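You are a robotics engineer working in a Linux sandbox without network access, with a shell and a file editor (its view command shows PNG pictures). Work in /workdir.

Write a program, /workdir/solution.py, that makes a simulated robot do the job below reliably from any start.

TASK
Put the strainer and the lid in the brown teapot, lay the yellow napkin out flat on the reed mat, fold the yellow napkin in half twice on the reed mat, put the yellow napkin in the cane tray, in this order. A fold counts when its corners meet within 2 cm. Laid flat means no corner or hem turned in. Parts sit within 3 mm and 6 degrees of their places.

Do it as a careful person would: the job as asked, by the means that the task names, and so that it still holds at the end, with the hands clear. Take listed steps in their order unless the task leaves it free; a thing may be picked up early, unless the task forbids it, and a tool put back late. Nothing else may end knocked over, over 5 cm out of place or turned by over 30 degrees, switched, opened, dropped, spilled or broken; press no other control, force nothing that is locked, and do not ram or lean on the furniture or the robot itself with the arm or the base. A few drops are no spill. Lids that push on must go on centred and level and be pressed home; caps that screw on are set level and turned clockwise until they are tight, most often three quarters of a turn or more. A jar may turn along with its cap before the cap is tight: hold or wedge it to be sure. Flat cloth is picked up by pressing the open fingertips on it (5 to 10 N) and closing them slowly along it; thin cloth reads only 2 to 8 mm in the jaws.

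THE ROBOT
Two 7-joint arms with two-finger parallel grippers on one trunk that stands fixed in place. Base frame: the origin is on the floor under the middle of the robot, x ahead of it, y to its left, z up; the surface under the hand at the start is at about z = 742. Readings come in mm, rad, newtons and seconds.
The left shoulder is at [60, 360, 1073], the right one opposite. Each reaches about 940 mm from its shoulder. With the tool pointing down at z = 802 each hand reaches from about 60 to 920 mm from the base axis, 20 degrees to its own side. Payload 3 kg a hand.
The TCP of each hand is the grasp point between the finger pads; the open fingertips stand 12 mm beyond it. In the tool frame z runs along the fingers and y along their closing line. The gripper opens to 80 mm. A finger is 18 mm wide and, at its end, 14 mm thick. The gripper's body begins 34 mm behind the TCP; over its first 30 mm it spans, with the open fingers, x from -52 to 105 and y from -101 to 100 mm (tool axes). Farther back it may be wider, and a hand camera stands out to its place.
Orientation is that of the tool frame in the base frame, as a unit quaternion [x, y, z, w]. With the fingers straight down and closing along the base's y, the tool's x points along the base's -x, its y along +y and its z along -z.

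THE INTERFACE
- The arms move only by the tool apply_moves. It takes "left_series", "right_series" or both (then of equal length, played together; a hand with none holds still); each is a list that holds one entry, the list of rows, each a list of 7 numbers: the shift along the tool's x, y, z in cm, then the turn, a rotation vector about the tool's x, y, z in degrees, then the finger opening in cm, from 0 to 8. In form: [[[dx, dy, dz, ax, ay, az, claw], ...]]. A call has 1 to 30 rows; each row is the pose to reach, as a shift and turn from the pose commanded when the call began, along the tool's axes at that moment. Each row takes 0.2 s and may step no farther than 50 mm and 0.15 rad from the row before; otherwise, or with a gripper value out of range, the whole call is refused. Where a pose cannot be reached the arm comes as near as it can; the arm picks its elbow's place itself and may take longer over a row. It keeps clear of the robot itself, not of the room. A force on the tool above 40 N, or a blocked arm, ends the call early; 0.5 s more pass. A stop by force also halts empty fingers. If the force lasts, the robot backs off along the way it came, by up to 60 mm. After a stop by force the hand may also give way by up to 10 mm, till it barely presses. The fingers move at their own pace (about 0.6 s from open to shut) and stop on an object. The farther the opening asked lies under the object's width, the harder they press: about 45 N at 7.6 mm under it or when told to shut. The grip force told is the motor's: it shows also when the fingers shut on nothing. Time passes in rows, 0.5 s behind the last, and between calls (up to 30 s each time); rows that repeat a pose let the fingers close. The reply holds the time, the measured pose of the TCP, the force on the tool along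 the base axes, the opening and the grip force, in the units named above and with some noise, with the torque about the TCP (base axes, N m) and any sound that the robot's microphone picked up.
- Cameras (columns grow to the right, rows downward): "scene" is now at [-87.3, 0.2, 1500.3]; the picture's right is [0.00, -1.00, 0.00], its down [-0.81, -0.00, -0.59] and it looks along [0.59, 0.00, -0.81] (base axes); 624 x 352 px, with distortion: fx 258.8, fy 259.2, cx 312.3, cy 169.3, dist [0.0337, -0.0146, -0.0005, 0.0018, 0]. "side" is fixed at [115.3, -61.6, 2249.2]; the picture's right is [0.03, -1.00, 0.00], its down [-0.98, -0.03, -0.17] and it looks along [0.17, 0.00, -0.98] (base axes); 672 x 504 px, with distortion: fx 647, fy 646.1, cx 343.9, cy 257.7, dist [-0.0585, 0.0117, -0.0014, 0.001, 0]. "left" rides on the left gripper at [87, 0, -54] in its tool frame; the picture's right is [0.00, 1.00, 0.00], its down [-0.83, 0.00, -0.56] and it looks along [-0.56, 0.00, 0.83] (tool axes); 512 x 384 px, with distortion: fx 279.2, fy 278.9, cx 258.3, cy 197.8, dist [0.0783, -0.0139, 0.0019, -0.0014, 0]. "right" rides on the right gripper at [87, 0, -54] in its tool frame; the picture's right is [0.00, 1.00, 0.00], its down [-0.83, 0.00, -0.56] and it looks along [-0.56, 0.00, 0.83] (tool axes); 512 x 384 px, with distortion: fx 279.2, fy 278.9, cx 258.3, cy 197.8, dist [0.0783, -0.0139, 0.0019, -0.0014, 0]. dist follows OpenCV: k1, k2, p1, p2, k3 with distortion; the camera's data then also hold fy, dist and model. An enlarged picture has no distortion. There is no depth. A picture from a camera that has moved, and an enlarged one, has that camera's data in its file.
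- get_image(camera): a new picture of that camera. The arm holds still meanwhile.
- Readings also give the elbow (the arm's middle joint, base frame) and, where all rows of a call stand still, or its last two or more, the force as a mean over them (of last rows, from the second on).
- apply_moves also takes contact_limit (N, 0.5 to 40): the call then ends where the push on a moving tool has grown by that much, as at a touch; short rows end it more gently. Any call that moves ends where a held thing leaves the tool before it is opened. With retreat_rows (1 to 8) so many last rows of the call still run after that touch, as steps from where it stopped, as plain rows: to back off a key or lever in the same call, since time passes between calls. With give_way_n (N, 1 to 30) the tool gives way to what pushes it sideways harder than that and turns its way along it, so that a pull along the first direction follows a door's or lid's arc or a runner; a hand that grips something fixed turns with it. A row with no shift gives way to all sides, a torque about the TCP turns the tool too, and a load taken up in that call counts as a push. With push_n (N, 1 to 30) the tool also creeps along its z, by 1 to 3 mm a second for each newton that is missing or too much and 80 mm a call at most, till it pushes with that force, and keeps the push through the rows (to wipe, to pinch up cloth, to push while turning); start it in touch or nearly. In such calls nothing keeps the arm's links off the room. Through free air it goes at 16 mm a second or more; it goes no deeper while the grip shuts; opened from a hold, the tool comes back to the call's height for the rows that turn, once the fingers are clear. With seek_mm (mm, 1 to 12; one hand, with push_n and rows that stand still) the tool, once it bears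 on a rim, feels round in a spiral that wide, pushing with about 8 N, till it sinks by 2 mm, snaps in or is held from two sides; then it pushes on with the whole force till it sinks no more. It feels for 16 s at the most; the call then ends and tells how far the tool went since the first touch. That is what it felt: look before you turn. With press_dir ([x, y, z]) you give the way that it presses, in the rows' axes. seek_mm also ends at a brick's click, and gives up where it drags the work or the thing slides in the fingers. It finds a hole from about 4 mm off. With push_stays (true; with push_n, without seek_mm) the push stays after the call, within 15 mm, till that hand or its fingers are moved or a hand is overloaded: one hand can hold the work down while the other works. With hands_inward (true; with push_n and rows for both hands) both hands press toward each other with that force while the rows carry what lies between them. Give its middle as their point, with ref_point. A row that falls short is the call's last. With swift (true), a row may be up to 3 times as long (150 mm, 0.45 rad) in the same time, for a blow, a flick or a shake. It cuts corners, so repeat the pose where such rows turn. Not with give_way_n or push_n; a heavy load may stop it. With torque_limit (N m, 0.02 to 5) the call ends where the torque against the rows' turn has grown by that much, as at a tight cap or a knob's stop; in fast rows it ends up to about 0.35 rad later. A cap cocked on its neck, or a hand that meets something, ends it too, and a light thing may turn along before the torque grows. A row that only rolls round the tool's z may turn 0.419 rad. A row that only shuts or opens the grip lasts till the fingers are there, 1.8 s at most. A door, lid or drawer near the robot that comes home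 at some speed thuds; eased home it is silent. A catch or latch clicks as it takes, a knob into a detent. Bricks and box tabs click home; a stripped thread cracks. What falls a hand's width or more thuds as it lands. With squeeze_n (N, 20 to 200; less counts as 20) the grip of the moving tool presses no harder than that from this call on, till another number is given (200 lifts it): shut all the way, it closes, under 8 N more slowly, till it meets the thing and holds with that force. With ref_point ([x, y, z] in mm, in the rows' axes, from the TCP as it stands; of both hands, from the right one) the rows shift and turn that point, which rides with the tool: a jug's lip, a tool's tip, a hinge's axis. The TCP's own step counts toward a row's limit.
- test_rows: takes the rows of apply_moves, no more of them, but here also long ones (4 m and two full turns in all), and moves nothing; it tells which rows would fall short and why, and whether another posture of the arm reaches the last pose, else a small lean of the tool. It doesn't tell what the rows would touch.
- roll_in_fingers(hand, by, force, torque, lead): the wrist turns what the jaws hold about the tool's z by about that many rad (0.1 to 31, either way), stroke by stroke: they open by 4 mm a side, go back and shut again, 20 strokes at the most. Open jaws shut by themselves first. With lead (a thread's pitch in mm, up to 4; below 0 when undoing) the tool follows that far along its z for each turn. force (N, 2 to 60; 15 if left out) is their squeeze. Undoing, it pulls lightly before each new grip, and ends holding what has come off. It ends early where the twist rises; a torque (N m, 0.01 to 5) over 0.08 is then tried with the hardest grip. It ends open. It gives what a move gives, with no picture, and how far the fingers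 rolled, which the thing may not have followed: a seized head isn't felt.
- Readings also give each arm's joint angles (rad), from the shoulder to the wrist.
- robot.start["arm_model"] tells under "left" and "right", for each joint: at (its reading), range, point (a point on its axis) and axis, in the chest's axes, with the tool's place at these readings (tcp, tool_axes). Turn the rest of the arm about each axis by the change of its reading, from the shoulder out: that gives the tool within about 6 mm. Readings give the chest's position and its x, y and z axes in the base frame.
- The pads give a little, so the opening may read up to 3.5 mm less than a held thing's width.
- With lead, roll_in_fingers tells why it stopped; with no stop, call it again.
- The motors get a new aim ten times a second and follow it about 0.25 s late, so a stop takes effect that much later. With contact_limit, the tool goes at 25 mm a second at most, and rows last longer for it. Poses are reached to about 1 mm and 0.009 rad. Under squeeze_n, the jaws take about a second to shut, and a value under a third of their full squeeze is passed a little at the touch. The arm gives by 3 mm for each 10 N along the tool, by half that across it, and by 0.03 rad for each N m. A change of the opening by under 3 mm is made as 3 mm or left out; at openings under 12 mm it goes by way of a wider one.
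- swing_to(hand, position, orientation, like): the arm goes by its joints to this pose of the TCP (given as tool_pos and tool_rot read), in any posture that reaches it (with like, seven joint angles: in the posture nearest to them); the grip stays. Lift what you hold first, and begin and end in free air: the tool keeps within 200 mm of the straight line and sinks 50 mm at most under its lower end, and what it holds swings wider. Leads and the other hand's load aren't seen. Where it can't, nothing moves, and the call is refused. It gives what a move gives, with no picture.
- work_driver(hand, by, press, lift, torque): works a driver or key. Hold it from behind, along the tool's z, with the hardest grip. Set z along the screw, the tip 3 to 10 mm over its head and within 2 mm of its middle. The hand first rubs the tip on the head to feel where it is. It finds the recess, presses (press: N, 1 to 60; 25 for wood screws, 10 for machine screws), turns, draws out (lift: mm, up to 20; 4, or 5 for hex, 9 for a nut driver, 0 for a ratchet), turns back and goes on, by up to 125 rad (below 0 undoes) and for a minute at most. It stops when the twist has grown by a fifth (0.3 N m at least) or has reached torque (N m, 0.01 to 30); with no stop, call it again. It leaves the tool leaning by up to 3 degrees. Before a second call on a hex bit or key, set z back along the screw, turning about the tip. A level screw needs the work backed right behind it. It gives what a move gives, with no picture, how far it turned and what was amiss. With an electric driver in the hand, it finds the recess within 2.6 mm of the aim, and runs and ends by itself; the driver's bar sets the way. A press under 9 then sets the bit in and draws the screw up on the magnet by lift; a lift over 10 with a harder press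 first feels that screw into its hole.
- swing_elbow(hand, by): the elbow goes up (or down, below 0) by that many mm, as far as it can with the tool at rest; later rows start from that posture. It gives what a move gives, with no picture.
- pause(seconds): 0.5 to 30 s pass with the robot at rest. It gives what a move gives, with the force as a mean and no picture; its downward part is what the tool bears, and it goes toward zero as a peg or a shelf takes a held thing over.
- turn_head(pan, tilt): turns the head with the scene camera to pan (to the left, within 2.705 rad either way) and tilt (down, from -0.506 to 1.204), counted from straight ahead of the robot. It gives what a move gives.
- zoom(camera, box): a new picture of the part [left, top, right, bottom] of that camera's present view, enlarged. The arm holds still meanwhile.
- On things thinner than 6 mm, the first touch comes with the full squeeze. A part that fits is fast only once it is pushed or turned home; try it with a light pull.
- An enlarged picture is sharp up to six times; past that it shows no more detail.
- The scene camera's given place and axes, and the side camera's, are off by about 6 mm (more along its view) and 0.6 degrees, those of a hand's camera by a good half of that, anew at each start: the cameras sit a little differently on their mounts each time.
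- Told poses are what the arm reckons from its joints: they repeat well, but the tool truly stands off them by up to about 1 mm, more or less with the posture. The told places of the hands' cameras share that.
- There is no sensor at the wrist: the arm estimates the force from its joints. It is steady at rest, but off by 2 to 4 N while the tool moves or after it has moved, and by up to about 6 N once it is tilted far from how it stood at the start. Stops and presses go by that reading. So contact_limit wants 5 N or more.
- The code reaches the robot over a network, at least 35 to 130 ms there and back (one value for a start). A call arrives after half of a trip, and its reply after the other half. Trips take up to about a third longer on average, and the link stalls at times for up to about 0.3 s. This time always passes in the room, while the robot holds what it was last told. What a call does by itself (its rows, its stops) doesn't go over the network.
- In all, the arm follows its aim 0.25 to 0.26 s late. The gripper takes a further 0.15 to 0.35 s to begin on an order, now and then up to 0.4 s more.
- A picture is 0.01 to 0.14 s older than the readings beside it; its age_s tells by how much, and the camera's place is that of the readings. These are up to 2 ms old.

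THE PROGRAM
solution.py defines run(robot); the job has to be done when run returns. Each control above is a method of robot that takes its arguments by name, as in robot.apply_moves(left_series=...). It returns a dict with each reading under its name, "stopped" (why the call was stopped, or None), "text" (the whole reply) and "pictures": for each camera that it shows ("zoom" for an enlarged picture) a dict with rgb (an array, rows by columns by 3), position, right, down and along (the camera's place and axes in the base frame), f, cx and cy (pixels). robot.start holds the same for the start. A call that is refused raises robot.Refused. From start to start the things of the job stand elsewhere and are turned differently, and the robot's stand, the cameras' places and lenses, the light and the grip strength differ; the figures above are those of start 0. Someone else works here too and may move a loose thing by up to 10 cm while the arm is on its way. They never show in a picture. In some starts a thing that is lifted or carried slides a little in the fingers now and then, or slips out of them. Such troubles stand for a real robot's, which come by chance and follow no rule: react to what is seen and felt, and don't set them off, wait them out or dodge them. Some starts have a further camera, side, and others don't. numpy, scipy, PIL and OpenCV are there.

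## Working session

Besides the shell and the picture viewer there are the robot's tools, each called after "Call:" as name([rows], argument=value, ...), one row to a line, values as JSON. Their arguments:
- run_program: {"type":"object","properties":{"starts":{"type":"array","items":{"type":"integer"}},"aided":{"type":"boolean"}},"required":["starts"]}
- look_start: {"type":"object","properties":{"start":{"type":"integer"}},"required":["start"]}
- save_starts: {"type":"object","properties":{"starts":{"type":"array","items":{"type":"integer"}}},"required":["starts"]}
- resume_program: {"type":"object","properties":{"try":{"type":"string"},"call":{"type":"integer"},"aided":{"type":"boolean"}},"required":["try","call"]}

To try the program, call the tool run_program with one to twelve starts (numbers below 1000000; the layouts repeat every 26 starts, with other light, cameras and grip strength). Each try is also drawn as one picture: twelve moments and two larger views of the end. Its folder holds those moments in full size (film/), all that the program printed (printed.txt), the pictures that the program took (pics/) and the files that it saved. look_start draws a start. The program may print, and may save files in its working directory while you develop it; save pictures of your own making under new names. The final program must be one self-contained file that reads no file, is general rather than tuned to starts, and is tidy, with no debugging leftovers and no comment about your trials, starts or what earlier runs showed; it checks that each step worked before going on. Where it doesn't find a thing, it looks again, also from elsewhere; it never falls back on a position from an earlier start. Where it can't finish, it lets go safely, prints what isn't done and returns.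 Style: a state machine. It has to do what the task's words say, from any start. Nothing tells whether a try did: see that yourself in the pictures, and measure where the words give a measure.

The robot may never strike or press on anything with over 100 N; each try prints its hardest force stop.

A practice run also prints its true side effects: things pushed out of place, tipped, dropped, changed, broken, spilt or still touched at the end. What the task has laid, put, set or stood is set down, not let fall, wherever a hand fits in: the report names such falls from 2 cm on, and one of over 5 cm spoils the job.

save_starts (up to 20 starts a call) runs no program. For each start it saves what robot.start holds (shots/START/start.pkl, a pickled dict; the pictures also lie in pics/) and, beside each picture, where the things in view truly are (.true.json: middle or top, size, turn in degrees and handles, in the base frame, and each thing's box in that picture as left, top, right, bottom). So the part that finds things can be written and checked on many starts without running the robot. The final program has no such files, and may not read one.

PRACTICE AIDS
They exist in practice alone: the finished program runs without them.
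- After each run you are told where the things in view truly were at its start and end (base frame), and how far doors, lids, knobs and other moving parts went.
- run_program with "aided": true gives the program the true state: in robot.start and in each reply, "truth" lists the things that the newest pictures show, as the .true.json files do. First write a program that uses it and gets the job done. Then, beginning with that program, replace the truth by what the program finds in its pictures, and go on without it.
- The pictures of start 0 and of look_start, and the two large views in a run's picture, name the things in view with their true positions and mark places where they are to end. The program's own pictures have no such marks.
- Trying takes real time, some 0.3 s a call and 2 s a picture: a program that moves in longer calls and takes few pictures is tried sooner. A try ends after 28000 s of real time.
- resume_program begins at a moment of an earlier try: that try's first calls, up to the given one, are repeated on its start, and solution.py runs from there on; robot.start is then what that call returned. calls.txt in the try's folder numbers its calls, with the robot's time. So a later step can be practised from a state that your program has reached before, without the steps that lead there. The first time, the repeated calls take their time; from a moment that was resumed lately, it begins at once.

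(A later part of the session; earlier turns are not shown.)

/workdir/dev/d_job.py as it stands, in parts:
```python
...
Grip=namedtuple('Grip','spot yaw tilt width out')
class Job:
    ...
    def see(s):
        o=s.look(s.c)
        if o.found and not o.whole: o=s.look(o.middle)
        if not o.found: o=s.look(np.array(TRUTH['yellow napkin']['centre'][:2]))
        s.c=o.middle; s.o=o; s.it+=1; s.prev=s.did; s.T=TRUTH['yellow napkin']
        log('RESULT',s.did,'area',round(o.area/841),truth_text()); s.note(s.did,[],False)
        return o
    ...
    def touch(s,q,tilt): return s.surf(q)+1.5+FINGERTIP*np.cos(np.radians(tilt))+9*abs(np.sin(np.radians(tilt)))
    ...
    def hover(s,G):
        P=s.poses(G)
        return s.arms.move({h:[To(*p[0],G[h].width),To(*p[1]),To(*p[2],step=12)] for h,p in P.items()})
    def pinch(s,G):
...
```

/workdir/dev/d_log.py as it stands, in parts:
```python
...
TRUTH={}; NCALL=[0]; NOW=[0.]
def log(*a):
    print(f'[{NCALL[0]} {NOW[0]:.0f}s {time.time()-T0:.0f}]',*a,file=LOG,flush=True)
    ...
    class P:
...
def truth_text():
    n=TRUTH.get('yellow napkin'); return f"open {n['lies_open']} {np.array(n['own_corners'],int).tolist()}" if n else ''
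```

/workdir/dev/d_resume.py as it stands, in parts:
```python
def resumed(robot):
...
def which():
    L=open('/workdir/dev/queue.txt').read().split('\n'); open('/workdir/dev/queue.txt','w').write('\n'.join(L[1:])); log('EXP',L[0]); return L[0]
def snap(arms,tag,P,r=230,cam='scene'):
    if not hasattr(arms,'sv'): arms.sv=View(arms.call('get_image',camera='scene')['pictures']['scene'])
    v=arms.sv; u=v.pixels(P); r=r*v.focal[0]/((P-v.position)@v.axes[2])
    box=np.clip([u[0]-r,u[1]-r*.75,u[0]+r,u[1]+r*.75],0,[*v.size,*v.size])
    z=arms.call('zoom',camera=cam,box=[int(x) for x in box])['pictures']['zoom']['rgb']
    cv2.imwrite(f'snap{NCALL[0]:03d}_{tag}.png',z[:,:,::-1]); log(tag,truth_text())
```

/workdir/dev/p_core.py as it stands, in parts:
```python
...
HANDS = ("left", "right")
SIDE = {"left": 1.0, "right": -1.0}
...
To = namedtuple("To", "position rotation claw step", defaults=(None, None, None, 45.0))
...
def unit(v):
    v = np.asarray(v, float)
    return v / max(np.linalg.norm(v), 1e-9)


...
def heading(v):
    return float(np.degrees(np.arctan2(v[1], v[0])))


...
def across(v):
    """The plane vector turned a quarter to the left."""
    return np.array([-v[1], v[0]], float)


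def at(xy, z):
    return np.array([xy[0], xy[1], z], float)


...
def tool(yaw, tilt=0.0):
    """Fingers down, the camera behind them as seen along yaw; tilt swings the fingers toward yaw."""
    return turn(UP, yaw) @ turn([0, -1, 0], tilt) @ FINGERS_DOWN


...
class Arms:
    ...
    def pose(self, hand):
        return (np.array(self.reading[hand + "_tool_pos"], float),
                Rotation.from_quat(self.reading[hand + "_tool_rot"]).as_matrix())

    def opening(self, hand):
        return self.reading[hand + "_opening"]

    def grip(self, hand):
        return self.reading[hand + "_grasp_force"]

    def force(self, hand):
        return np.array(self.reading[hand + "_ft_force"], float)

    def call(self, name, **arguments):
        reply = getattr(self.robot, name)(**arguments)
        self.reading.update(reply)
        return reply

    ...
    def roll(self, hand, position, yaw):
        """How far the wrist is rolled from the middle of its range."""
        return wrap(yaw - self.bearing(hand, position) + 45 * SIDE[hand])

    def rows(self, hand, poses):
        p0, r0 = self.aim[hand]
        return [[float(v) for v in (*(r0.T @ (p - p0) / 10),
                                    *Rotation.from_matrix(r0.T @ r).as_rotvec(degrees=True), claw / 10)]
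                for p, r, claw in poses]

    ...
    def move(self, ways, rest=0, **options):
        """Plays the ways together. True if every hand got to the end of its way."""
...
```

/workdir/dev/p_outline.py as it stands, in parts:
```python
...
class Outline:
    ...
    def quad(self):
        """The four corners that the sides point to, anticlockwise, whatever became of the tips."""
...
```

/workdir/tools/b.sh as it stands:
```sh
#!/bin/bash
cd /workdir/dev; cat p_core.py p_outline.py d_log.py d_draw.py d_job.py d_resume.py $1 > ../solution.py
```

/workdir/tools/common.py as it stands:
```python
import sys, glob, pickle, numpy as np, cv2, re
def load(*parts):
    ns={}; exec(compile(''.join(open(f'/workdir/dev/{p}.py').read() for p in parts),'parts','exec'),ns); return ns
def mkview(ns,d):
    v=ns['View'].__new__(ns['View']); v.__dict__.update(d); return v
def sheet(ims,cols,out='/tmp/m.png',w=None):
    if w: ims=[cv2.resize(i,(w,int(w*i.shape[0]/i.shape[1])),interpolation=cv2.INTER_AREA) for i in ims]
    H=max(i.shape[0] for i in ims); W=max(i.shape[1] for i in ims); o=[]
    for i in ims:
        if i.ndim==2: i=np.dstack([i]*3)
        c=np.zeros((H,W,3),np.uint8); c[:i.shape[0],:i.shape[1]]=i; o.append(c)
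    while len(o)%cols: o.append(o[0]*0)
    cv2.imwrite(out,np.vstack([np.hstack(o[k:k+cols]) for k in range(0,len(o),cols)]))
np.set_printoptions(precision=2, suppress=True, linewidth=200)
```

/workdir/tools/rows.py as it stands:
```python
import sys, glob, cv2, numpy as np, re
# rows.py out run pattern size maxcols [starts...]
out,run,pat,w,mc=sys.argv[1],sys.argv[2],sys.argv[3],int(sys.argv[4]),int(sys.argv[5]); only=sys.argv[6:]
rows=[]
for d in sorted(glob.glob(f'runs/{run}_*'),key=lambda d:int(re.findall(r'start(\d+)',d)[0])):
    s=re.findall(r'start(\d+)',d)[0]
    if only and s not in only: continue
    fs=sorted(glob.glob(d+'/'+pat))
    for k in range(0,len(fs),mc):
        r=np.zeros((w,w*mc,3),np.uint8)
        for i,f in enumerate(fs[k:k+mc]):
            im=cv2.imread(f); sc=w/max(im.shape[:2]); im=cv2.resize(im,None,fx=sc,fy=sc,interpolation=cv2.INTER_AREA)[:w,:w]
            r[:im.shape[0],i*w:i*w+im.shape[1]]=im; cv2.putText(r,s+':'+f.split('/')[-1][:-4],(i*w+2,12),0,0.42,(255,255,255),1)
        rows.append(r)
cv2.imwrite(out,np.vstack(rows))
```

```bash
cd /workdir; cut -c1-250 runs/011_start3/log.txt; python tools/ex.py 3 500 011
```

```text
[0 0s 69] EXP [(.5,135,0,44,'pos',6),(.5,14,0,44,'slow',6),(.25,14,0,44,'push',9),(.75,14,0,70,'pos',6),(.5,14,0,70,'push',15)]
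[5 178s 91] PROBE [632. -80.] 0 44 pos 6 f0 2.2 f1 1.7 dz -1.2 (2.0, 38.9, np.float64(3.2)) -> 2.0 39.2 6.7s open 0.46 [[516, -218, 745], [519, -222, 743], [515, 65, 743], [512, 61, 746]]
[12 200s 161] PROBE [521. -79.] 0 44 slow 6 f0 1.4 f1 3.3 dz -0.8 (2.7, 38.7, np.float64(3.9)) -> 2.7 38.9 14.4s open 0.45 [[497, -207, 745], [500, -212, 743], [493, 52, 743], [490, 47, 746]]
[18 219s 242] PROBE [ 513. -147.] 0 44 push 9 f0 1.6 f1 8.9 dz -0.6 (4.1, 5.6, np.float64(8.9)) -> 1.7 38.8 12.0s open 0.47 [[488, -194, 743], [494, -213, 743], [495, 56, 743], [493, 51, 746]]
[25 231s 291] PROBE [506. -14.] 0 70 pos 6 f0 2.4 f1 11.4 dz -1.0 (6.5, 18.7, np.float64(10.7)) -> 3.1 6.0 10.2s open 0.43 [[479, -202, 744], [483, -207, 743], [487, 13, 743], [494, 9, 744]]
[31 247s 366] PROBE [499. -76.] 0 70 push 15 f0 1.5 f1 14.2 dz -1.1 (3.4, 11.5, np.float64(14.2)) -> 3.1 10.9 13.0s open 0.4 [[464, -164, 744], [468, -172, 743], [468, 12, 745], [470, 6, 751]]
[36 253s 388] RESULT start area 49 open 0.48 [[481, -208, 744], [486, -215, 743], [485, 52, 745], [486, 46, 752]]
```

View /tmp/m.png

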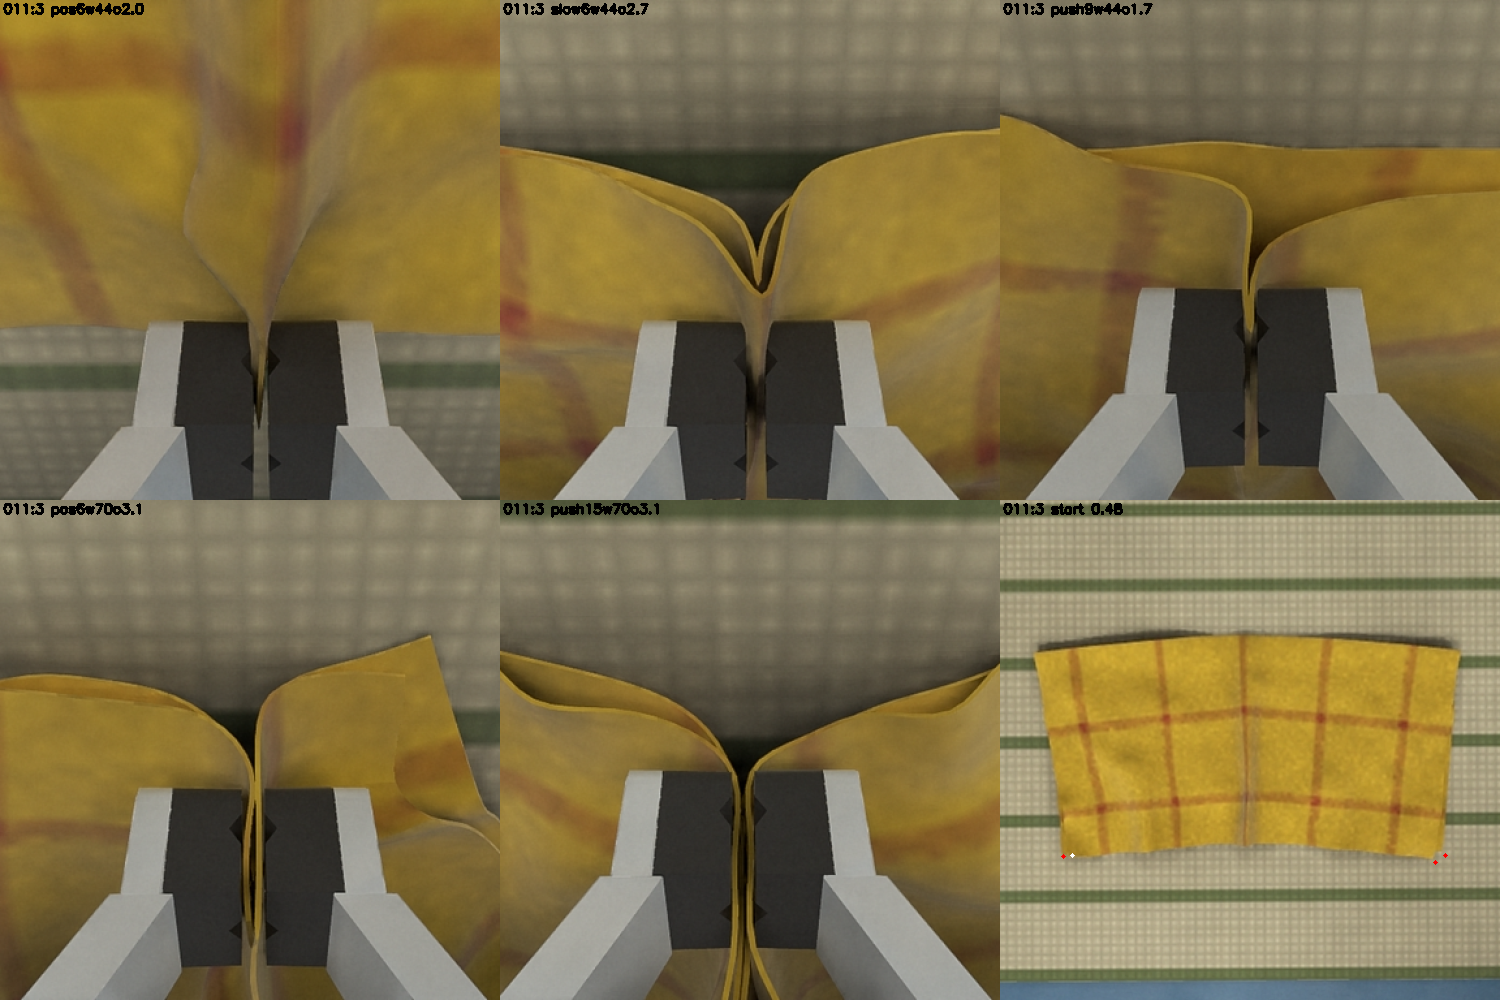

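```bash
cd /workdir/dev; cat > x3.py <<'EOF'
def hsnap(arms,h,tag):
    im=arms.call('get_image',camera=h)['pictures'][h]['rgb']; cv2.imwrite(f'snap{NCALL[0]:03d}_{tag}.png',im[:,:,::-1]); log(tag,arms.opening(h),arms.grip(h),truth_text())
def run(robot):
    j=Job(resumed(robot)); j.layers=0; a=eval(which()); arms=j.arms; h='right'
    C=np.array(TRUTH['yellow napkin']['own_corners'])[:,:2]; r,l=C[:2].mean(0),C[2:].mean(0); u=unit(l-r)
    m=(r+l)/2-across(u)*a['inset']; R=tool(heading(u)-90); z=j.touch(m,0)+1.5
    arms.move({'left':[To(at([480,330],900),tool(-90,35))],h:[To(at(m,z+90),R,a['w']),To(at(m,z+30)),To(at(m,z+3),step=14)]})
    arms.move({h:[To(at(m,z-1.5),step=3)]}); log(arms.force(h)); arms.move({h:[To(claw=0),To()]})
    arms.move({h:[To(at(m,z+22),step=8)]},rest=2); hsnap(arms,h,'pinched')
    d=-u; end=m+d*60; x0=end-d*220; half=145
    arms.move({h:[To(at(m,MAT+half+26),step=25),To(at(x0,MAT+half+26),step=30)]},rest=1); snap(arms,'hang',at(x0,820))
    arms.move({h:[To(at(x0+d*80,MAT+half-18),step=35),To(at(x0+d*155,MAT+half*.5),step=35),To(at(end-d*12,MAT+30),step=35),To(at(end,MAT+21),step=8)]}); snap(arms,'laid',at(end,760))
    arms.move({h:[To(claw=24),To(),To(at(end,MAT+120),step=25)]}); snap(arms,'let go',at(end,760),120)
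    j.c=end-d*50; o=j.see()
    arms.move({'left':[To(at([480,330],1000),tool(0))],h:[To(at(end,MAT+120),R,60),To(at(end,MAT+50))]}); hsnap(arms,h,'above')
    arms.move({h:[To(at(end,MAT+21),step=12),To(claw=0),To()]}); arms.move({h:[To(at(end-d*10,MAT+45),step=12)]},rest=1); hsnap(arms,h,'regrip')
    t=j.mat+[-18-45+a['inset']-72,-350]; R=tool(0); e=t+[0,-48]; s=e+[0,170]
    arms.move({h:[To(at(end-d*70,MAT+half+50),step=30),To(at(s,MAT+half+50),R,step=35),To(at(s-[0,40],MAT+half+5),step=30),To(at(e+[0,60],MAT+85),step=30),To(at(e+[0,8],MAT+36),step=30),To(at(e,MAT+24),step=8)]})
    snap(arms,'in tray',at(e,760))
    arms.move({h:[To(claw=24),To(),To(at(e+[0,0],MAT+30),step=8),To(at(e+[0,-25],MAT+32),step=10),To(at(e+[0,-25],MAT+120),step=25),To(at(e+[100,-150],MAT+300))]})
    snap(arms,'end',at(t,760),200)
EOF
../tools/b.sh x3.py
printf "dict(inset=66,w=76)\n" > queue.txt
```

```text
(no output)
```

Call:
resume_program(try="010_start3", call=79, aided=true)

```text
start 3: the program ran to its end; ended at 206 s after 24 calls; force stops 0; side effects: none; picture: runs/012_start3/film.png
truly, at the start (base frame, mm): teapot strainer middle [745.0, 172.0, 768.0], turned 36.0 degrees; brown teapot lid middle [713.0, 301.0, 756.0], turned 14.0 degrees; yellow napkin middle [530.0, 237.0, 762.0], its own corners [[446.0, 222.0, 744.0], [519.0, 162.0, 741.0], [651.0, 236.0, 741.0], [490.0, 254.0, 777.0]], 23% lying open; reed mat top [615.0, -120.0, 742.0], turned 0.0 degrees; tea tray top [597.0, -470.0, 745.0], turned -90.0 degrees; brown teapot middle [720.0, -470.0, 785.0], turned -90.0 degrees; cane tray middle [597.0, -470.0, 751.0], turned -90.0 degrees
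truly, at the end (base frame, mm): teapot strainer middle [746.0, 174.0, 768.0], turned 37.0 degrees; brown teapot lid middle [713.0, 301.0, 756.0], turned 14.0 degrees; yellow napkin middle [558.0, -416.0, 755.0], its own corners [[498.0, -375.0, 755.0], [648.0, -347.0, 742.0], [576.0, -287.0, 743.0], [487.0, -394.0, 763.0]], 34% lying open; reed mat top [615.0, -120.0, 742.0], turned 0.0 degrees; tea tray top [597.0, -470.0, 745.0], turned -90.0 degrees; brown teapot middle [720.0, -470.0, 785.0], turned -90.0 degrees; cane tray middle [597.0, -470.0, 751.0], turned -90.0 degrees
```

```bash
cd /workdir; cut -c1-250 runs/012_start3/log.txt; python tools/ex.py 5 400 012
```

```text
[0 0s 9] EXP dict(inset=66,w=76)
[2 173s 18] [ 1.  -0.1  2.5]
[5 178s 44] pinched 1.7 35.8 open 0.46 [[493, -225, 744], [497, -229, 743], [502, 62, 746], [495, 36, 747]]
[8 181s 63] hang open 0.2 [[491, 40, 760], [624, -58, 743], [596, 90, 753], [504, 67, 777]]
[10 184s 79] laid open 0.32 [[492, 0, 750], [632, -61, 743], [579, 85, 750], [491, -23, 757]]
[12 186s 88] let go open 0.33 [[492, 0, 750], [632, -61, 743], [579, 85, 750], [491, -23, 756]]
[14 190s 93] RESULT start area 32 open 0.33 [[492, 0, 750], [632, -61, 743], [579, 85, 750], [491, -23, 756]]
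[16 192s 97] above 59.8 0.1 open 0.33 [[492, 0, 750], [632, -61, 743], [579, 85, 750], [491, -23, 756]]
[19 196s 116] regrip 1.7 39.2 open 0.31 [[491, -1, 750], [632, -61, 743], [578, 85, 750], [491, -24, 756]]
[21 202s 151] in tray open 0.34 [[498, -375, 755], [648, -347, 742], [576, -288, 743], [488, -395, 763]]
[23 206s 166] end open 0.34 [[498, -375, 755], [648, -347, 742], [576, -287, 743], [487, -394, 763]]
```

View /tmp/m.png

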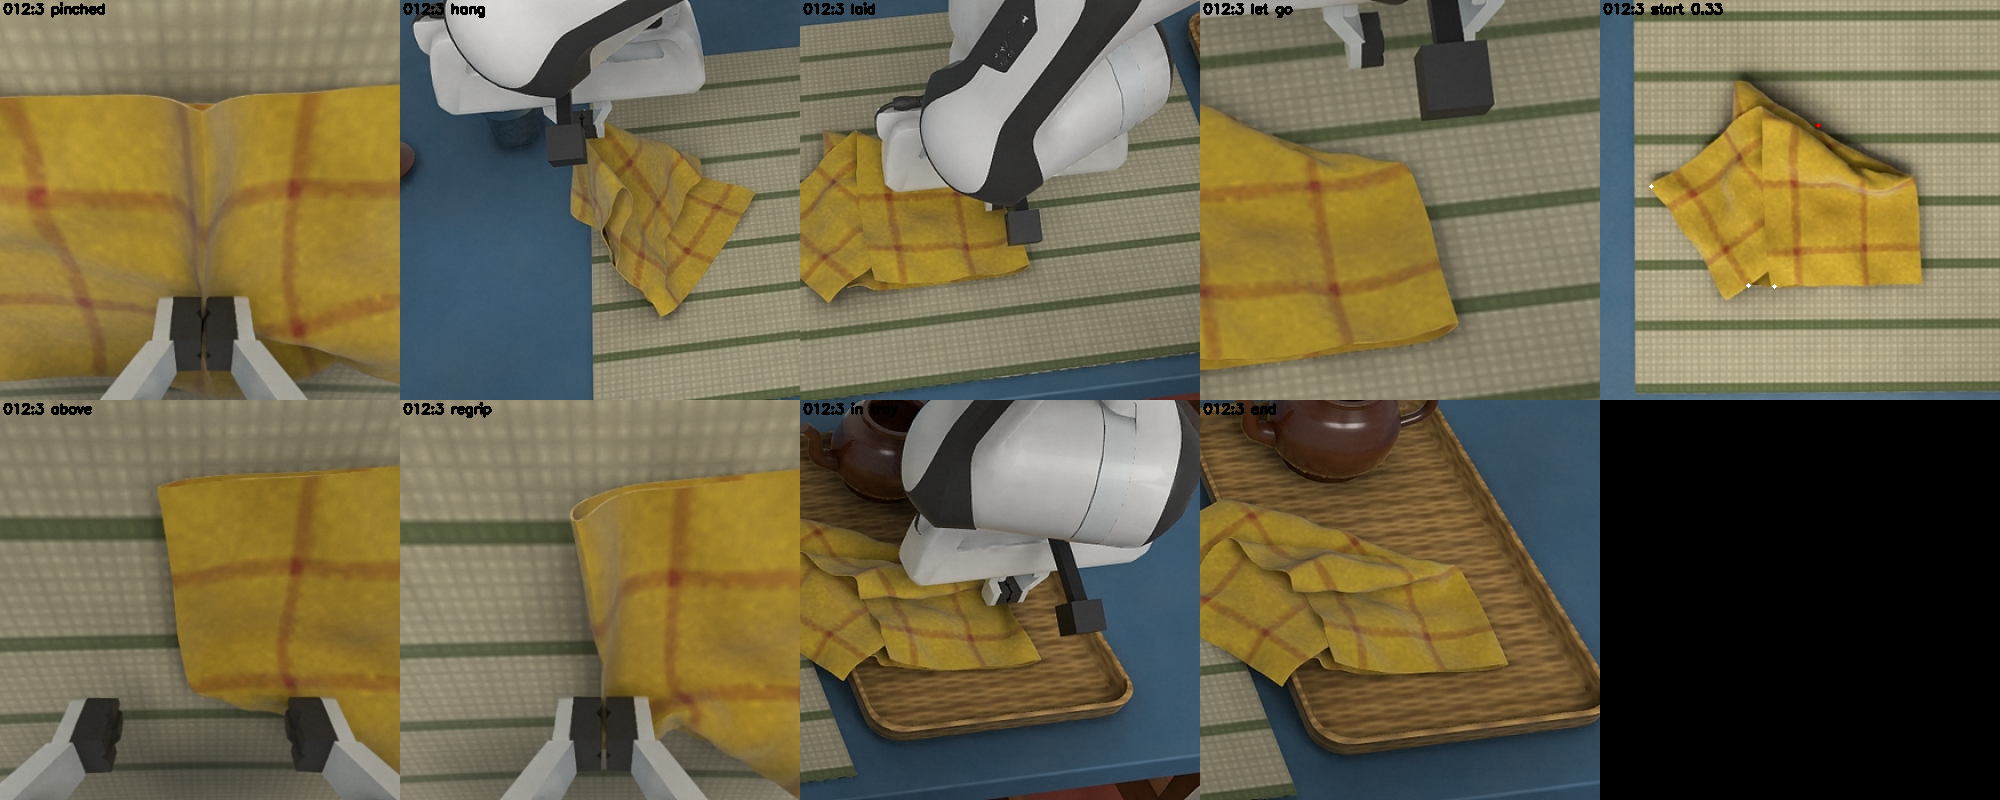

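```bash
cd /workdir/dev; python - <<'EOF'
s=open('x3.py').read()
s=s.replace("""    arms.move({h:[To(at(m,z-1.5),step=3)]}); log(arms.force(h)); arms.move({h:[To(claw=0),To()]})
    arms.move({h:[To(at(m,z+22),step=8)]},rest=2); hsnap(arms,h,'pinched')
""","""    for F in a['F']:
        w=a['w']; arms.move({h:[To()]*5+[To(claw=c) for c in np.linspace(w,0,int(w/5)+1)[1:]]+[To(),To()]},push_n=F); log(F,arms.force(h),arms.opening(h),arms.pose(h)[0][2]-z)
        arms.move({h:[To(at(m,z+2),claw=0,step=3),To(),To(at(m,z+22),step=8)]},rest=2); hsnap(arms,h,'pinched')
        if arms.opening(h)>2.5: break
        arms.move({h:[To(at(m,z-0.5),step=8),To(claw=80),To(),To(),To(at(m,z+12),step=6),To(claw=w),To(at(m,z+2),step=6)]})
""")
open('x3.py','w').write(s)
EOF
../tools/b.sh x3.py
printf "dict(inset=68,w=70,F=[14,20,8])\n" > queue.txt
```

```text
(no output)
```

Call:
resume_program(try="010_start3", call=79, aided=true)

```text
start 3: the program ran to its end; ended at 231 s after 27 calls; force stops 0; side effects: none; picture: runs/013_start3/film.png
truly, at the start (base frame, mm): teapot strainer middle [745.0, 172.0, 768.0], turned 36.0 degrees; brown teapot lid middle [713.0, 301.0, 756.0], turned 14.0 degrees; yellow napkin middle [530.0, 237.0, 762.0], its own corners [[446.0, 222.0, 744.0], [519.0, 162.0, 741.0], [651.0, 236.0, 741.0], [490.0, 254.0, 777.0]], 23% lying open; reed mat top [615.0, -120.0, 742.0], turned 0.0 degrees; tea tray top [597.0, -470.0, 745.0], turned -90.0 degrees; brown teapot middle [720.0, -470.0, 785.0], turned -90.0 degrees; cane tray middle [597.0, -470.0, 751.0], turned -90.0 degrees
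truly, at the end (base frame, mm): teapot strainer middle [746.0, 174.0, 768.0], turned 37.0 degrees; brown teapot lid middle [713.0, 301.0, 756.0], turned 14.0 degrees; yellow napkin middle [554.0, -478.0, 751.0], its own corners [[490.0, -414.0, 746.0], [508.0, -429.0, 746.0], [483.0, -404.0, 750.0], [483.0, -406.0, 752.0]], 25% lying open; reed mat top [615.0, -120.0, 742.0], turned 0.0 degrees; tea tray top [597.0, -470.0, 745.0], turned -90.0 degrees; brown teapot middle [720.0, -470.0, 785.0], turned -90.0 degrees; cane tray middle [597.0, -470.0, 751.0], turned -90.0 degrees
```

```bash
cd /workdir; cut -c1-250 runs/013_start3/log.txt; python tools/ex.py 5 400 013
```

```text
[0 0s 9] EXP dict(inset=68,w=70,F=[14,20,8])
[2 183s 59] 14 [-0.1 -1.8 14. ] 4.8 -1.2999999999999545
[4 185s 73] pinched 2.4 39.2 open 0.39 [[495, -193, 745], [499, -198, 743], [503, 44, 743], [498, 40, 746]]
[6 200s 147] 20 [ 0.8 -0.4 18.3] 6.5 -1.2999999999999545
[8 202s 161] pinched 2.7 39.5 open 0.37 [[498, -190, 744], [502, -195, 743], [501, 34, 743], [498, 30, 746]]
[11 205s 185] hang open 0.07 [[505, 77, 792], [522, 72, 782], [497, 108, 787], [497, 112, 791]]
[13 208s 208] laid open 0.22 [[505, -43, 743], [526, -31, 744], [493, -29, 743], [495, -31, 746]]
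[15 210s 219] let go open 0.26 [[505, -43, 743], [525, -31, 744], [493, -28, 743], [494, -30, 745]]
[17 214s 225] RESULT start area 26 open 0.26 [[505, -43, 743], [525, -31, 744], [493, -28, 743], [494, -30, 745]]
[19 216s 230] above 59.8 0.1 open 0.26 [[505, -43, 743], [525, -31, 744], [493, -28, 743], [494, -30, 745]]
[22 220s 251] regrip 2.7 39.2 open 0.21 [[506, -38, 743], [527, -27, 744], [495, -30, 744], [496, -32, 747]]
[24 226s 286] in tray open 0.22 [[490, -414, 747], [508, -430, 746], [483, -405, 751], [483, -407, 754]]
[26 231s 300] end open 0.25 [[490, -414, 746], [508, -429, 746], [483, -404, 750], [483, -406, 752]]
```

View /tmp/m.png

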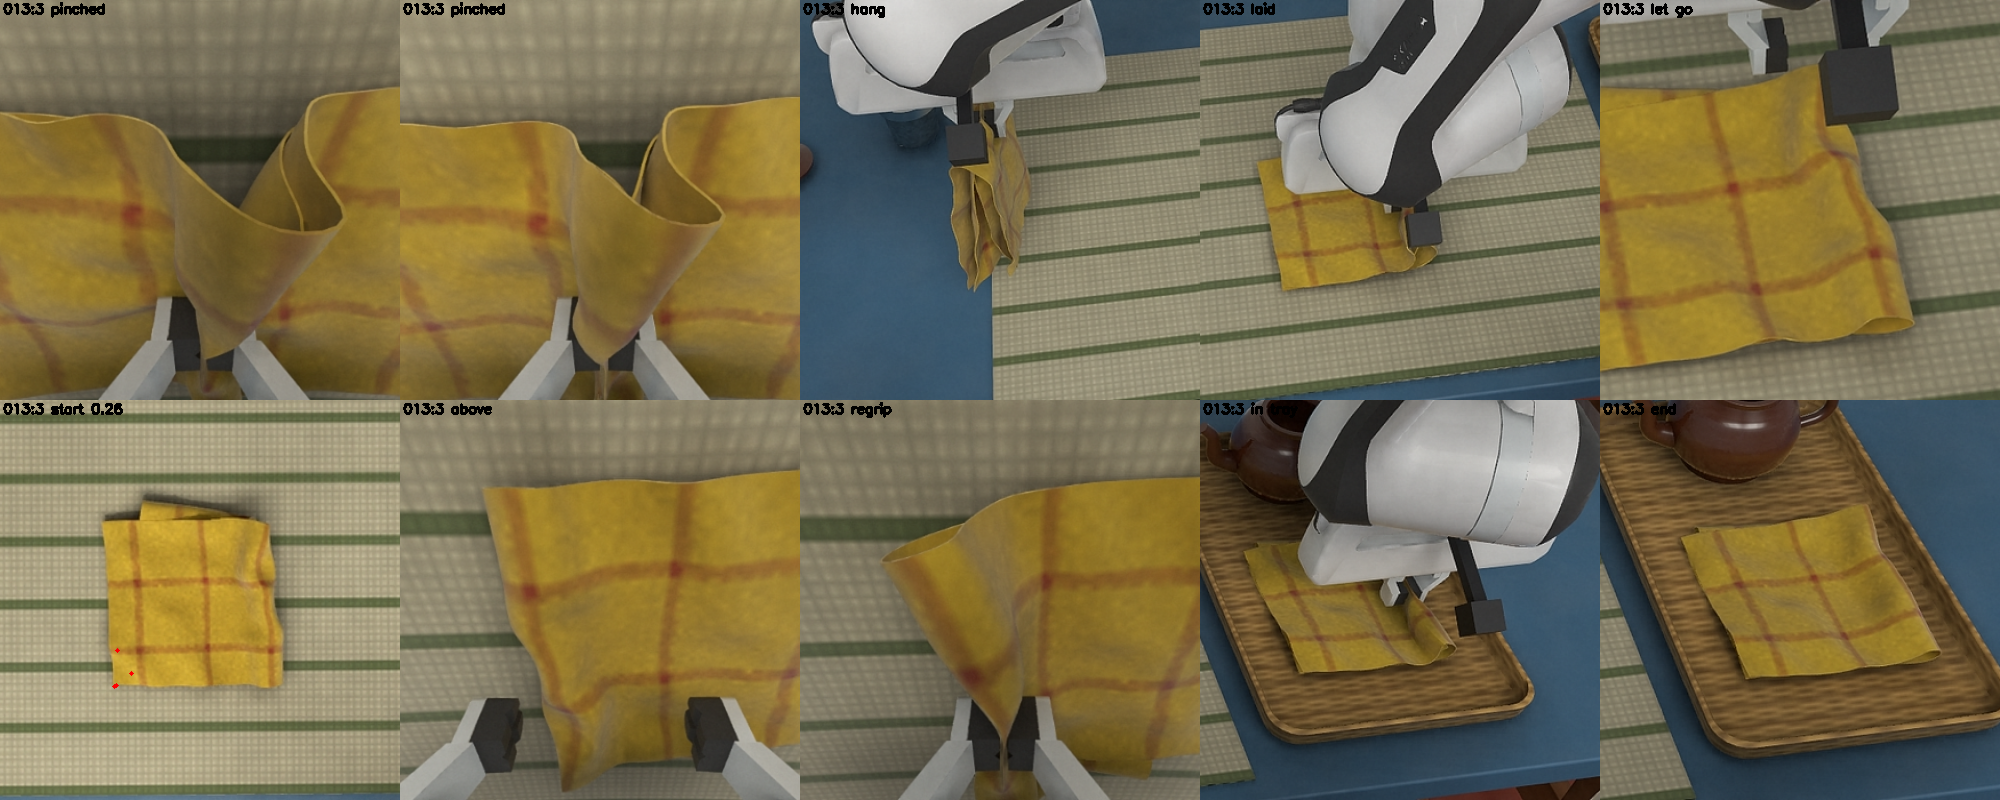

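```bash
cd /workdir/dev; grep -o '"reed mat".\{0,80\}' ../shots/19/pics/*scene*.true.json | head -1; python - <<'EOF'
import json,glob
for s in (19,1,11,4):
  d=json.load(open(glob.glob(f'/workdir/shots/{s}/pics/*scene*.true.json')[0]))
  print(s,[(t['name'],t.get('top') or t.get('centre')) for t in (d if isinstance(d,list) else d['things']) if t['name'] in('reed mat','teapot strainer','brown teapot lid')])
EOF
cat > x4.py <<'EOF'
def push(j,pts,by,dz=-0.6,step=25):
    arms=j.arms; G={h:Grip(q,-SIDE[h]*90,0,60,0) for h,q in pts.items()}
    j.hover(G); z=MAT+1.5+12+dz
    arms.move({h:[To(at(q,z),step=3),To(at(q+by,z),step=step),To(at(q+by,z+30))] for h,q in pts.items()})
def run(robot):
    j=Job(resumed(robot)); j.layers=0; a=eval(which()); arms=j.arms
    o=j.see(); Q=o.quad(); Q=np.roll(Q,-int(np.argmin(Q@[1,1])),0)   # near right, far right, far left, near left
    if a=='comb':
        by=np.array([j.mat[0]+220+75-Q[1][0],0])
        push(j,{'left':Q[2]+[-110,-35],'right':Q[1]+[-110,35]},by); log('out',truth_text())
        j.c=j.c+by; o=j.see()
        push(j,{'left':Q[3]+by+[60,-45],'right':Q[0]+by+[60,45]},-by,step=10); j.c=j.c-by; o=j.see()
        G={h:Grip(q,-SIDE[h]*90,0,44,np.zeros(2)) for h,q in zip(HANDS,(Q[3]+[40,-35],Q[0]+[40,35]))}
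        j.pinch(G); P={h:G[h].spot+[150,0] for h in G}
        arms.move({h:[To(at(P[h],MAT+360))] for h in G},rest=2); snap(arms,'hang',at((P['left']+P['right'])/2,900))
        for k,(dx,dz,n) in enumerate(((0,140,4),(60,0,4),(120,0,4))):
            S={h:[] for h in G}
            for h in G:
                p,R=arms.aim[h]
                S[h]=arms.rows(h,[(p+(np.array([dx,0,dz]) if i%2==0 else 0),R,0) for i in range(2*n)]+[(p,R,0)]*3)
            t=NOW[0]; r=arms.call('apply_moves',left_series=[S['left']],right_series=[S['right']],swift=True); log('shake',dx,dz,NOW[0]-t,r['stopped'],[arms.opening(h) for h in G])
            snap(arms,f'shaken{dx}-{dz}',at((P['left']+P['right'])/2,900))
        arms.move({h:[To(at(P[h]+[60,0],MAT+290)),To(at(P[h]+[-20,0],MAT+220),step=38),To(at(P[h]+[-150,0],MAT+70),step=38),To(at(P[h]+[-200,0],MAT+20),step=25),To(claw=40)] for h in G})
        j.c=j.c+[-50,0]; j.see()
EOF
../tools/b.sh x4.py
printf "'comb'\n" > queue.txt
```

```text
"reed mat", "top": [465.0, -70.0, 742.0], "size": [440.0, 440.0], "yaw": 0.0}, {"name": "t
19 [('teapot strainer', [642.0, 240.0, 768.0]), ('brown teapot lid', [660.0, 365.0, 756.0]), ('reed mat', [465.0, -70.0, 742.0])]
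1 [('teapot strainer', [743.0, 131.0, 768.0]), ('brown teapot lid', [642.0, 342.0, 756.0]), ('reed mat', [465.0, -20.0, 742.0])]
11 [('teapot strainer', [730.0, 142.0, 768.0]), ('brown teapot lid', [897.0, 165.0, 756.0]), ('reed mat', [615.0, -120.0, 742.0])]
4 [('teapot strainer', [833.0, 142.0, 768.0]), ('brown teapot lid', [658.0, 359.0, 756.0]), ('reed mat', [515.0, -20.0, 742.0])]
```

Call:
resume_program(try="009_start19", call=43, aided=true)

```text
start 19: the program ran to its end; ended at 155 s after 32 calls; force stops 0; side effects: none; picture: runs/014_start19/film.png
truly, at the start (base frame, mm): teapot strainer middle [642.0, 240.0, 768.0], turned 169.0 degrees; brown teapot lid middle [660.0, 365.0, 756.0], turned 9.0 degrees; yellow napkin middle [391.0, 274.0, 759.0], its own corners [[310.0, 309.0, 741.0], [348.0, 226.0, 741.0], [507.0, 197.0, 741.0], [362.0, 329.0, 777.0]], 27% lying open; reed mat top [465.0, -70.0, 742.0], turned 0.0 degrees; tea tray top [447.0, -420.0, 745.0], turned -90.0 degrees; brown teapot middle [570.0, -420.0, 785.0], turned -90.0 degrees
truly, at the end (base frame, mm): teapot strainer middle [642.0, 240.0, 768.0], turned 169.0 degrees; brown teapot lid middle [660.0, 365.0, 756.0], turned 9.0 degrees; yellow napkin middle [435.0, -17.0, 745.0], its own corners [[378.0, -159.0, 743.0], [520.0, -111.0, 744.0], [570.0, 131.0, 744.0], [348.0, 117.0, 743.0]], 79% lying open; reed mat top [465.0, -70.0, 742.0], turned 0.0 degrees; tea tray top [447.0, -420.0, 745.0], turned -90.0 degrees; brown teapot middle [570.0, -420.0, 785.0], turned -90.0 degrees; cane tray middle [447.0, -420.0, 751.0], turned -90.0 degrees
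```

```bash
cd /workdir; cut -c1-250 runs/014_start19/log.txt; python tools/ex.py 4 480 014
```

```text
[0 0s 228] EXP 'comb'
[2 98s 230] RESULT start area 92 open 0.9 [[370, -160, 743], [576, -105, 743], [628, 128, 743], [364, 91, 743]]
[4 105s 242] out open 0.92 [[456, -156, 744], [685, -106, 741], [744, 128, 741], [468, 117, 745]]
[5 109s 245]    TEXT ['left hand out of reach, approached as far as the arm can: row 15 (row 15: the arm is stretched; short by 14.0 mm and 0.07 rad)']
[6 110s 247]    TEXT ['left hand out of reach, approached as far as the arm can: row 1 (row 1: the arm is stretched; short by 18.0 mm and 0.087 rad)']
[8 111s 250]    TEXT ['left hand out of reach, approached as far as the arm can: row 3 (row 3: the arm is stretched; short by 19.0 mm and 0.087 rad)']
[9 112s 252]    TEXT ['left hand out of reach, approached as far as the arm can: row 1 (row 1: the arm is stretched; short by 17.0 mm and 0.087 rad)']
[10 112s 253] RESULT start area 90 open 0.92 [[456, -156, 744], [685, -106, 741], [744, 128, 741], [468, 117, 745]]
[14 124s 274] RESULT start area 98 open 0.96 [[345, -159, 744], [634, -157, 743], [637, 129, 743], [355, 121, 746]]
[19 134s 294] PINCH took 4.0 [(0.0, 10.6), (0.4, 0.2)] [(2.0, 28.8), (2.0, 9.3)]
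[22 137s 305] hang open 0.12 [[537, -160, 1054], [511, -145, 862], [528, 133, 859], [526, 115, 1069]]
[23 140s 318] shake 0 140 3.4000000000000057 None [1.7, 2.0]
[24 140s 320] shaken0-140 open 0.13 [[537, -160, 1054], [544, -145, 859], [559, 131, 857], [528, 113, 1067]]
[25 143s 328] shake 60 0 2.9000000000000057 None [2.0, 2.0]
[26 143s 330] shaken60-0 open 0.12 [[539, -161, 1053], [551, -153, 860], [550, 128, 853], [529, 113, 1066]]
[27 147s 341] shake 120 0 3.8000000000000114 None [2.0, 2.3]
[28 147s 343] shaken120-0 open 0.19 [[536, -161, 1055], [574, -150, 863], [573, 129, 856], [528, 114, 1068]]
[31 155s 365] RESULT start area 82 open 0.79 [[378, -159, 743], [520, -111, 744], [570, 131, 744], [348, 117, 743]]
```

View /tmp/m.png

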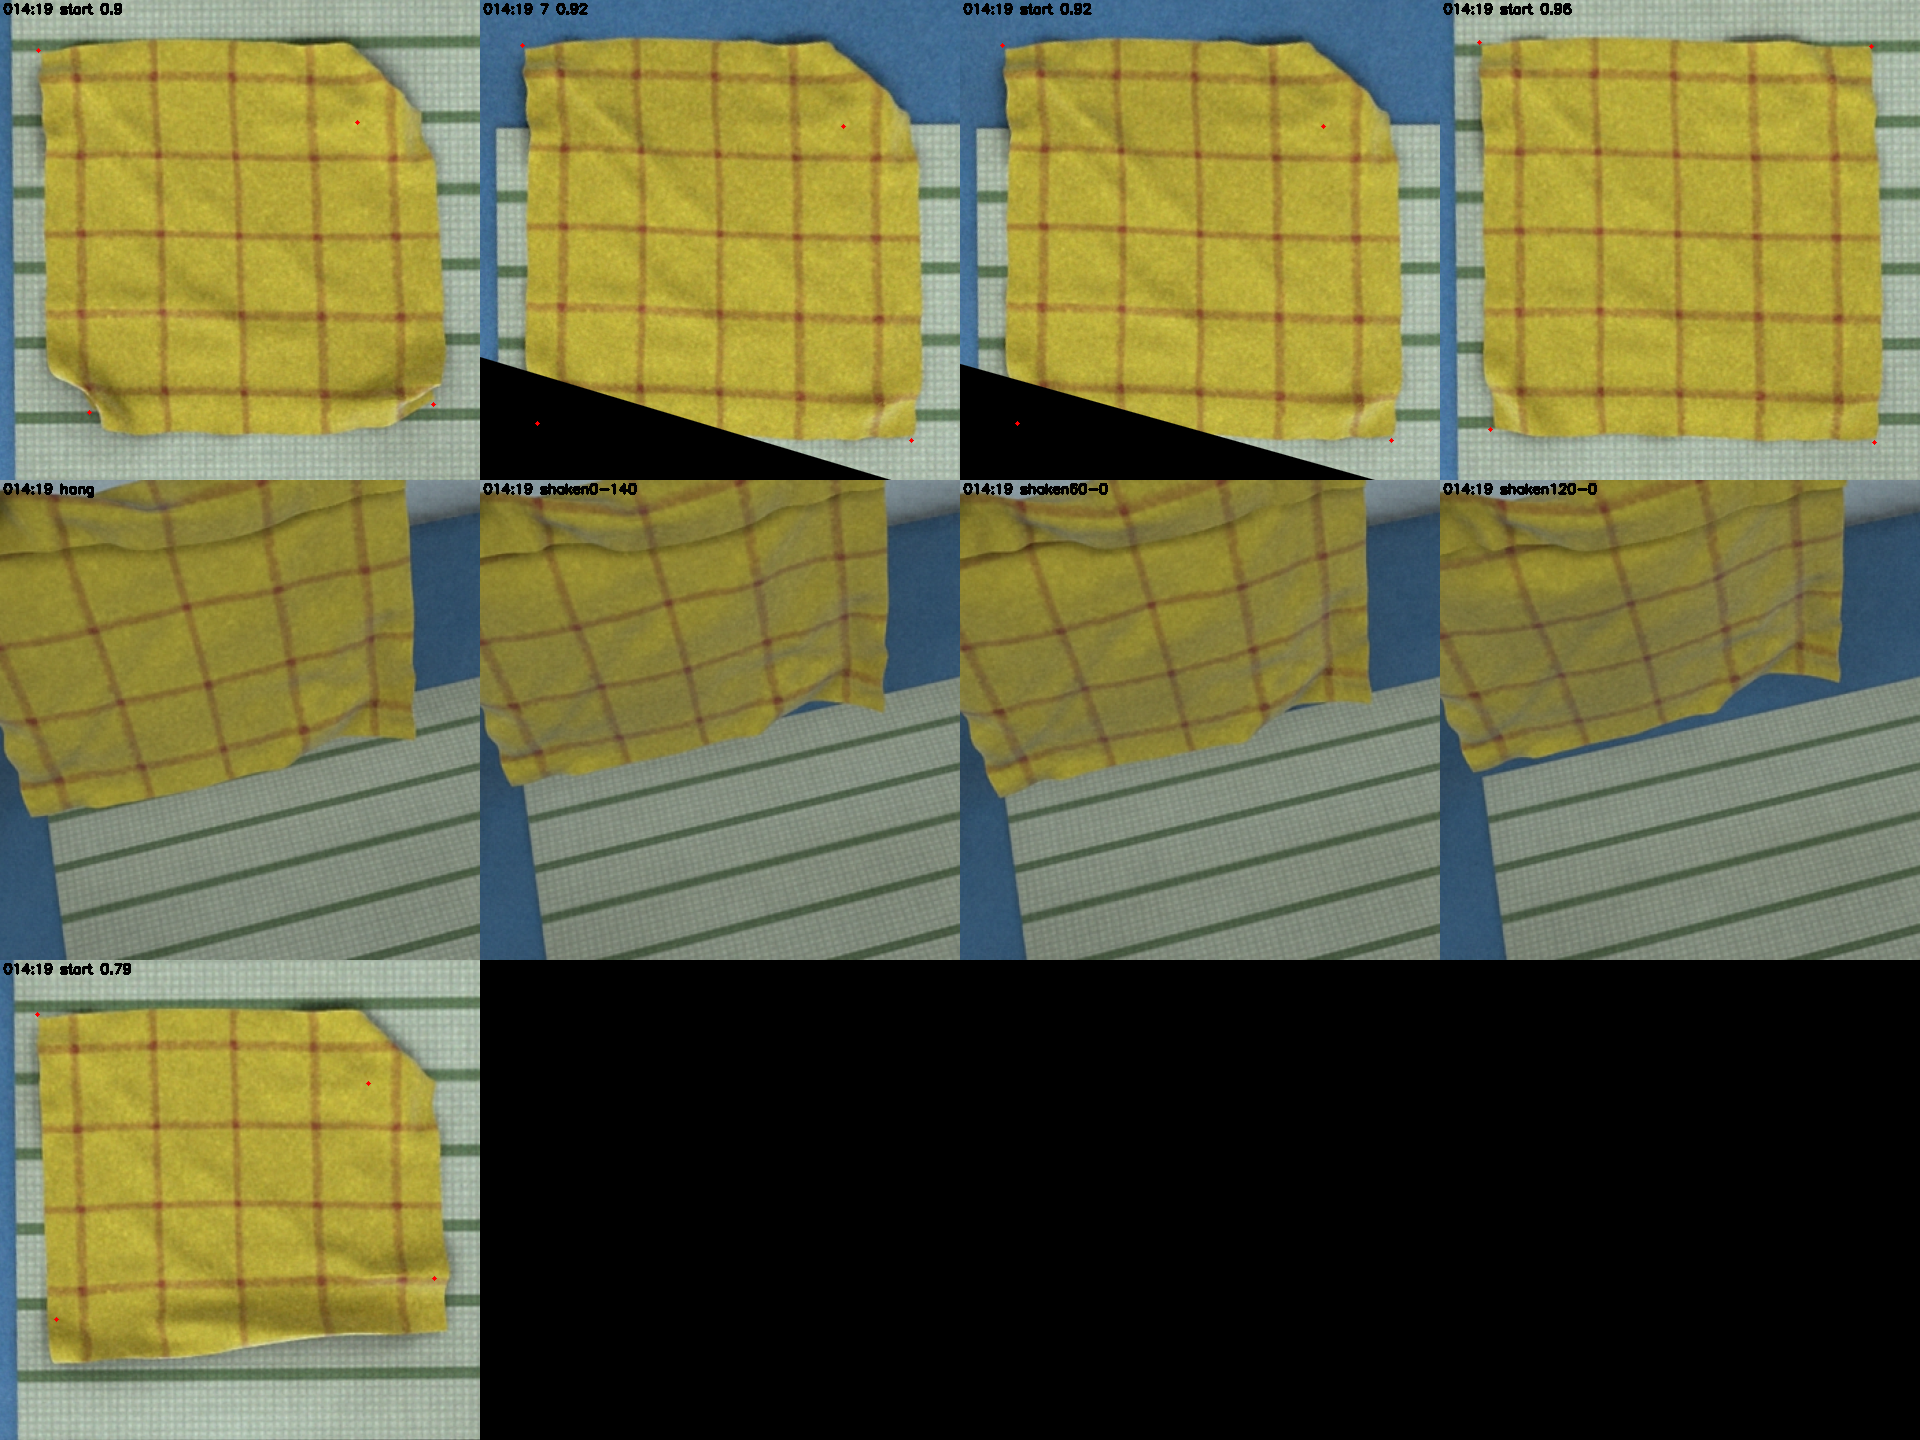

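```bash
cd /workdir; python tools/rows.py /tmp/m.png 009 'plan*.png' 250 8 0 2 10 7 13
```

```text
(no output)
```

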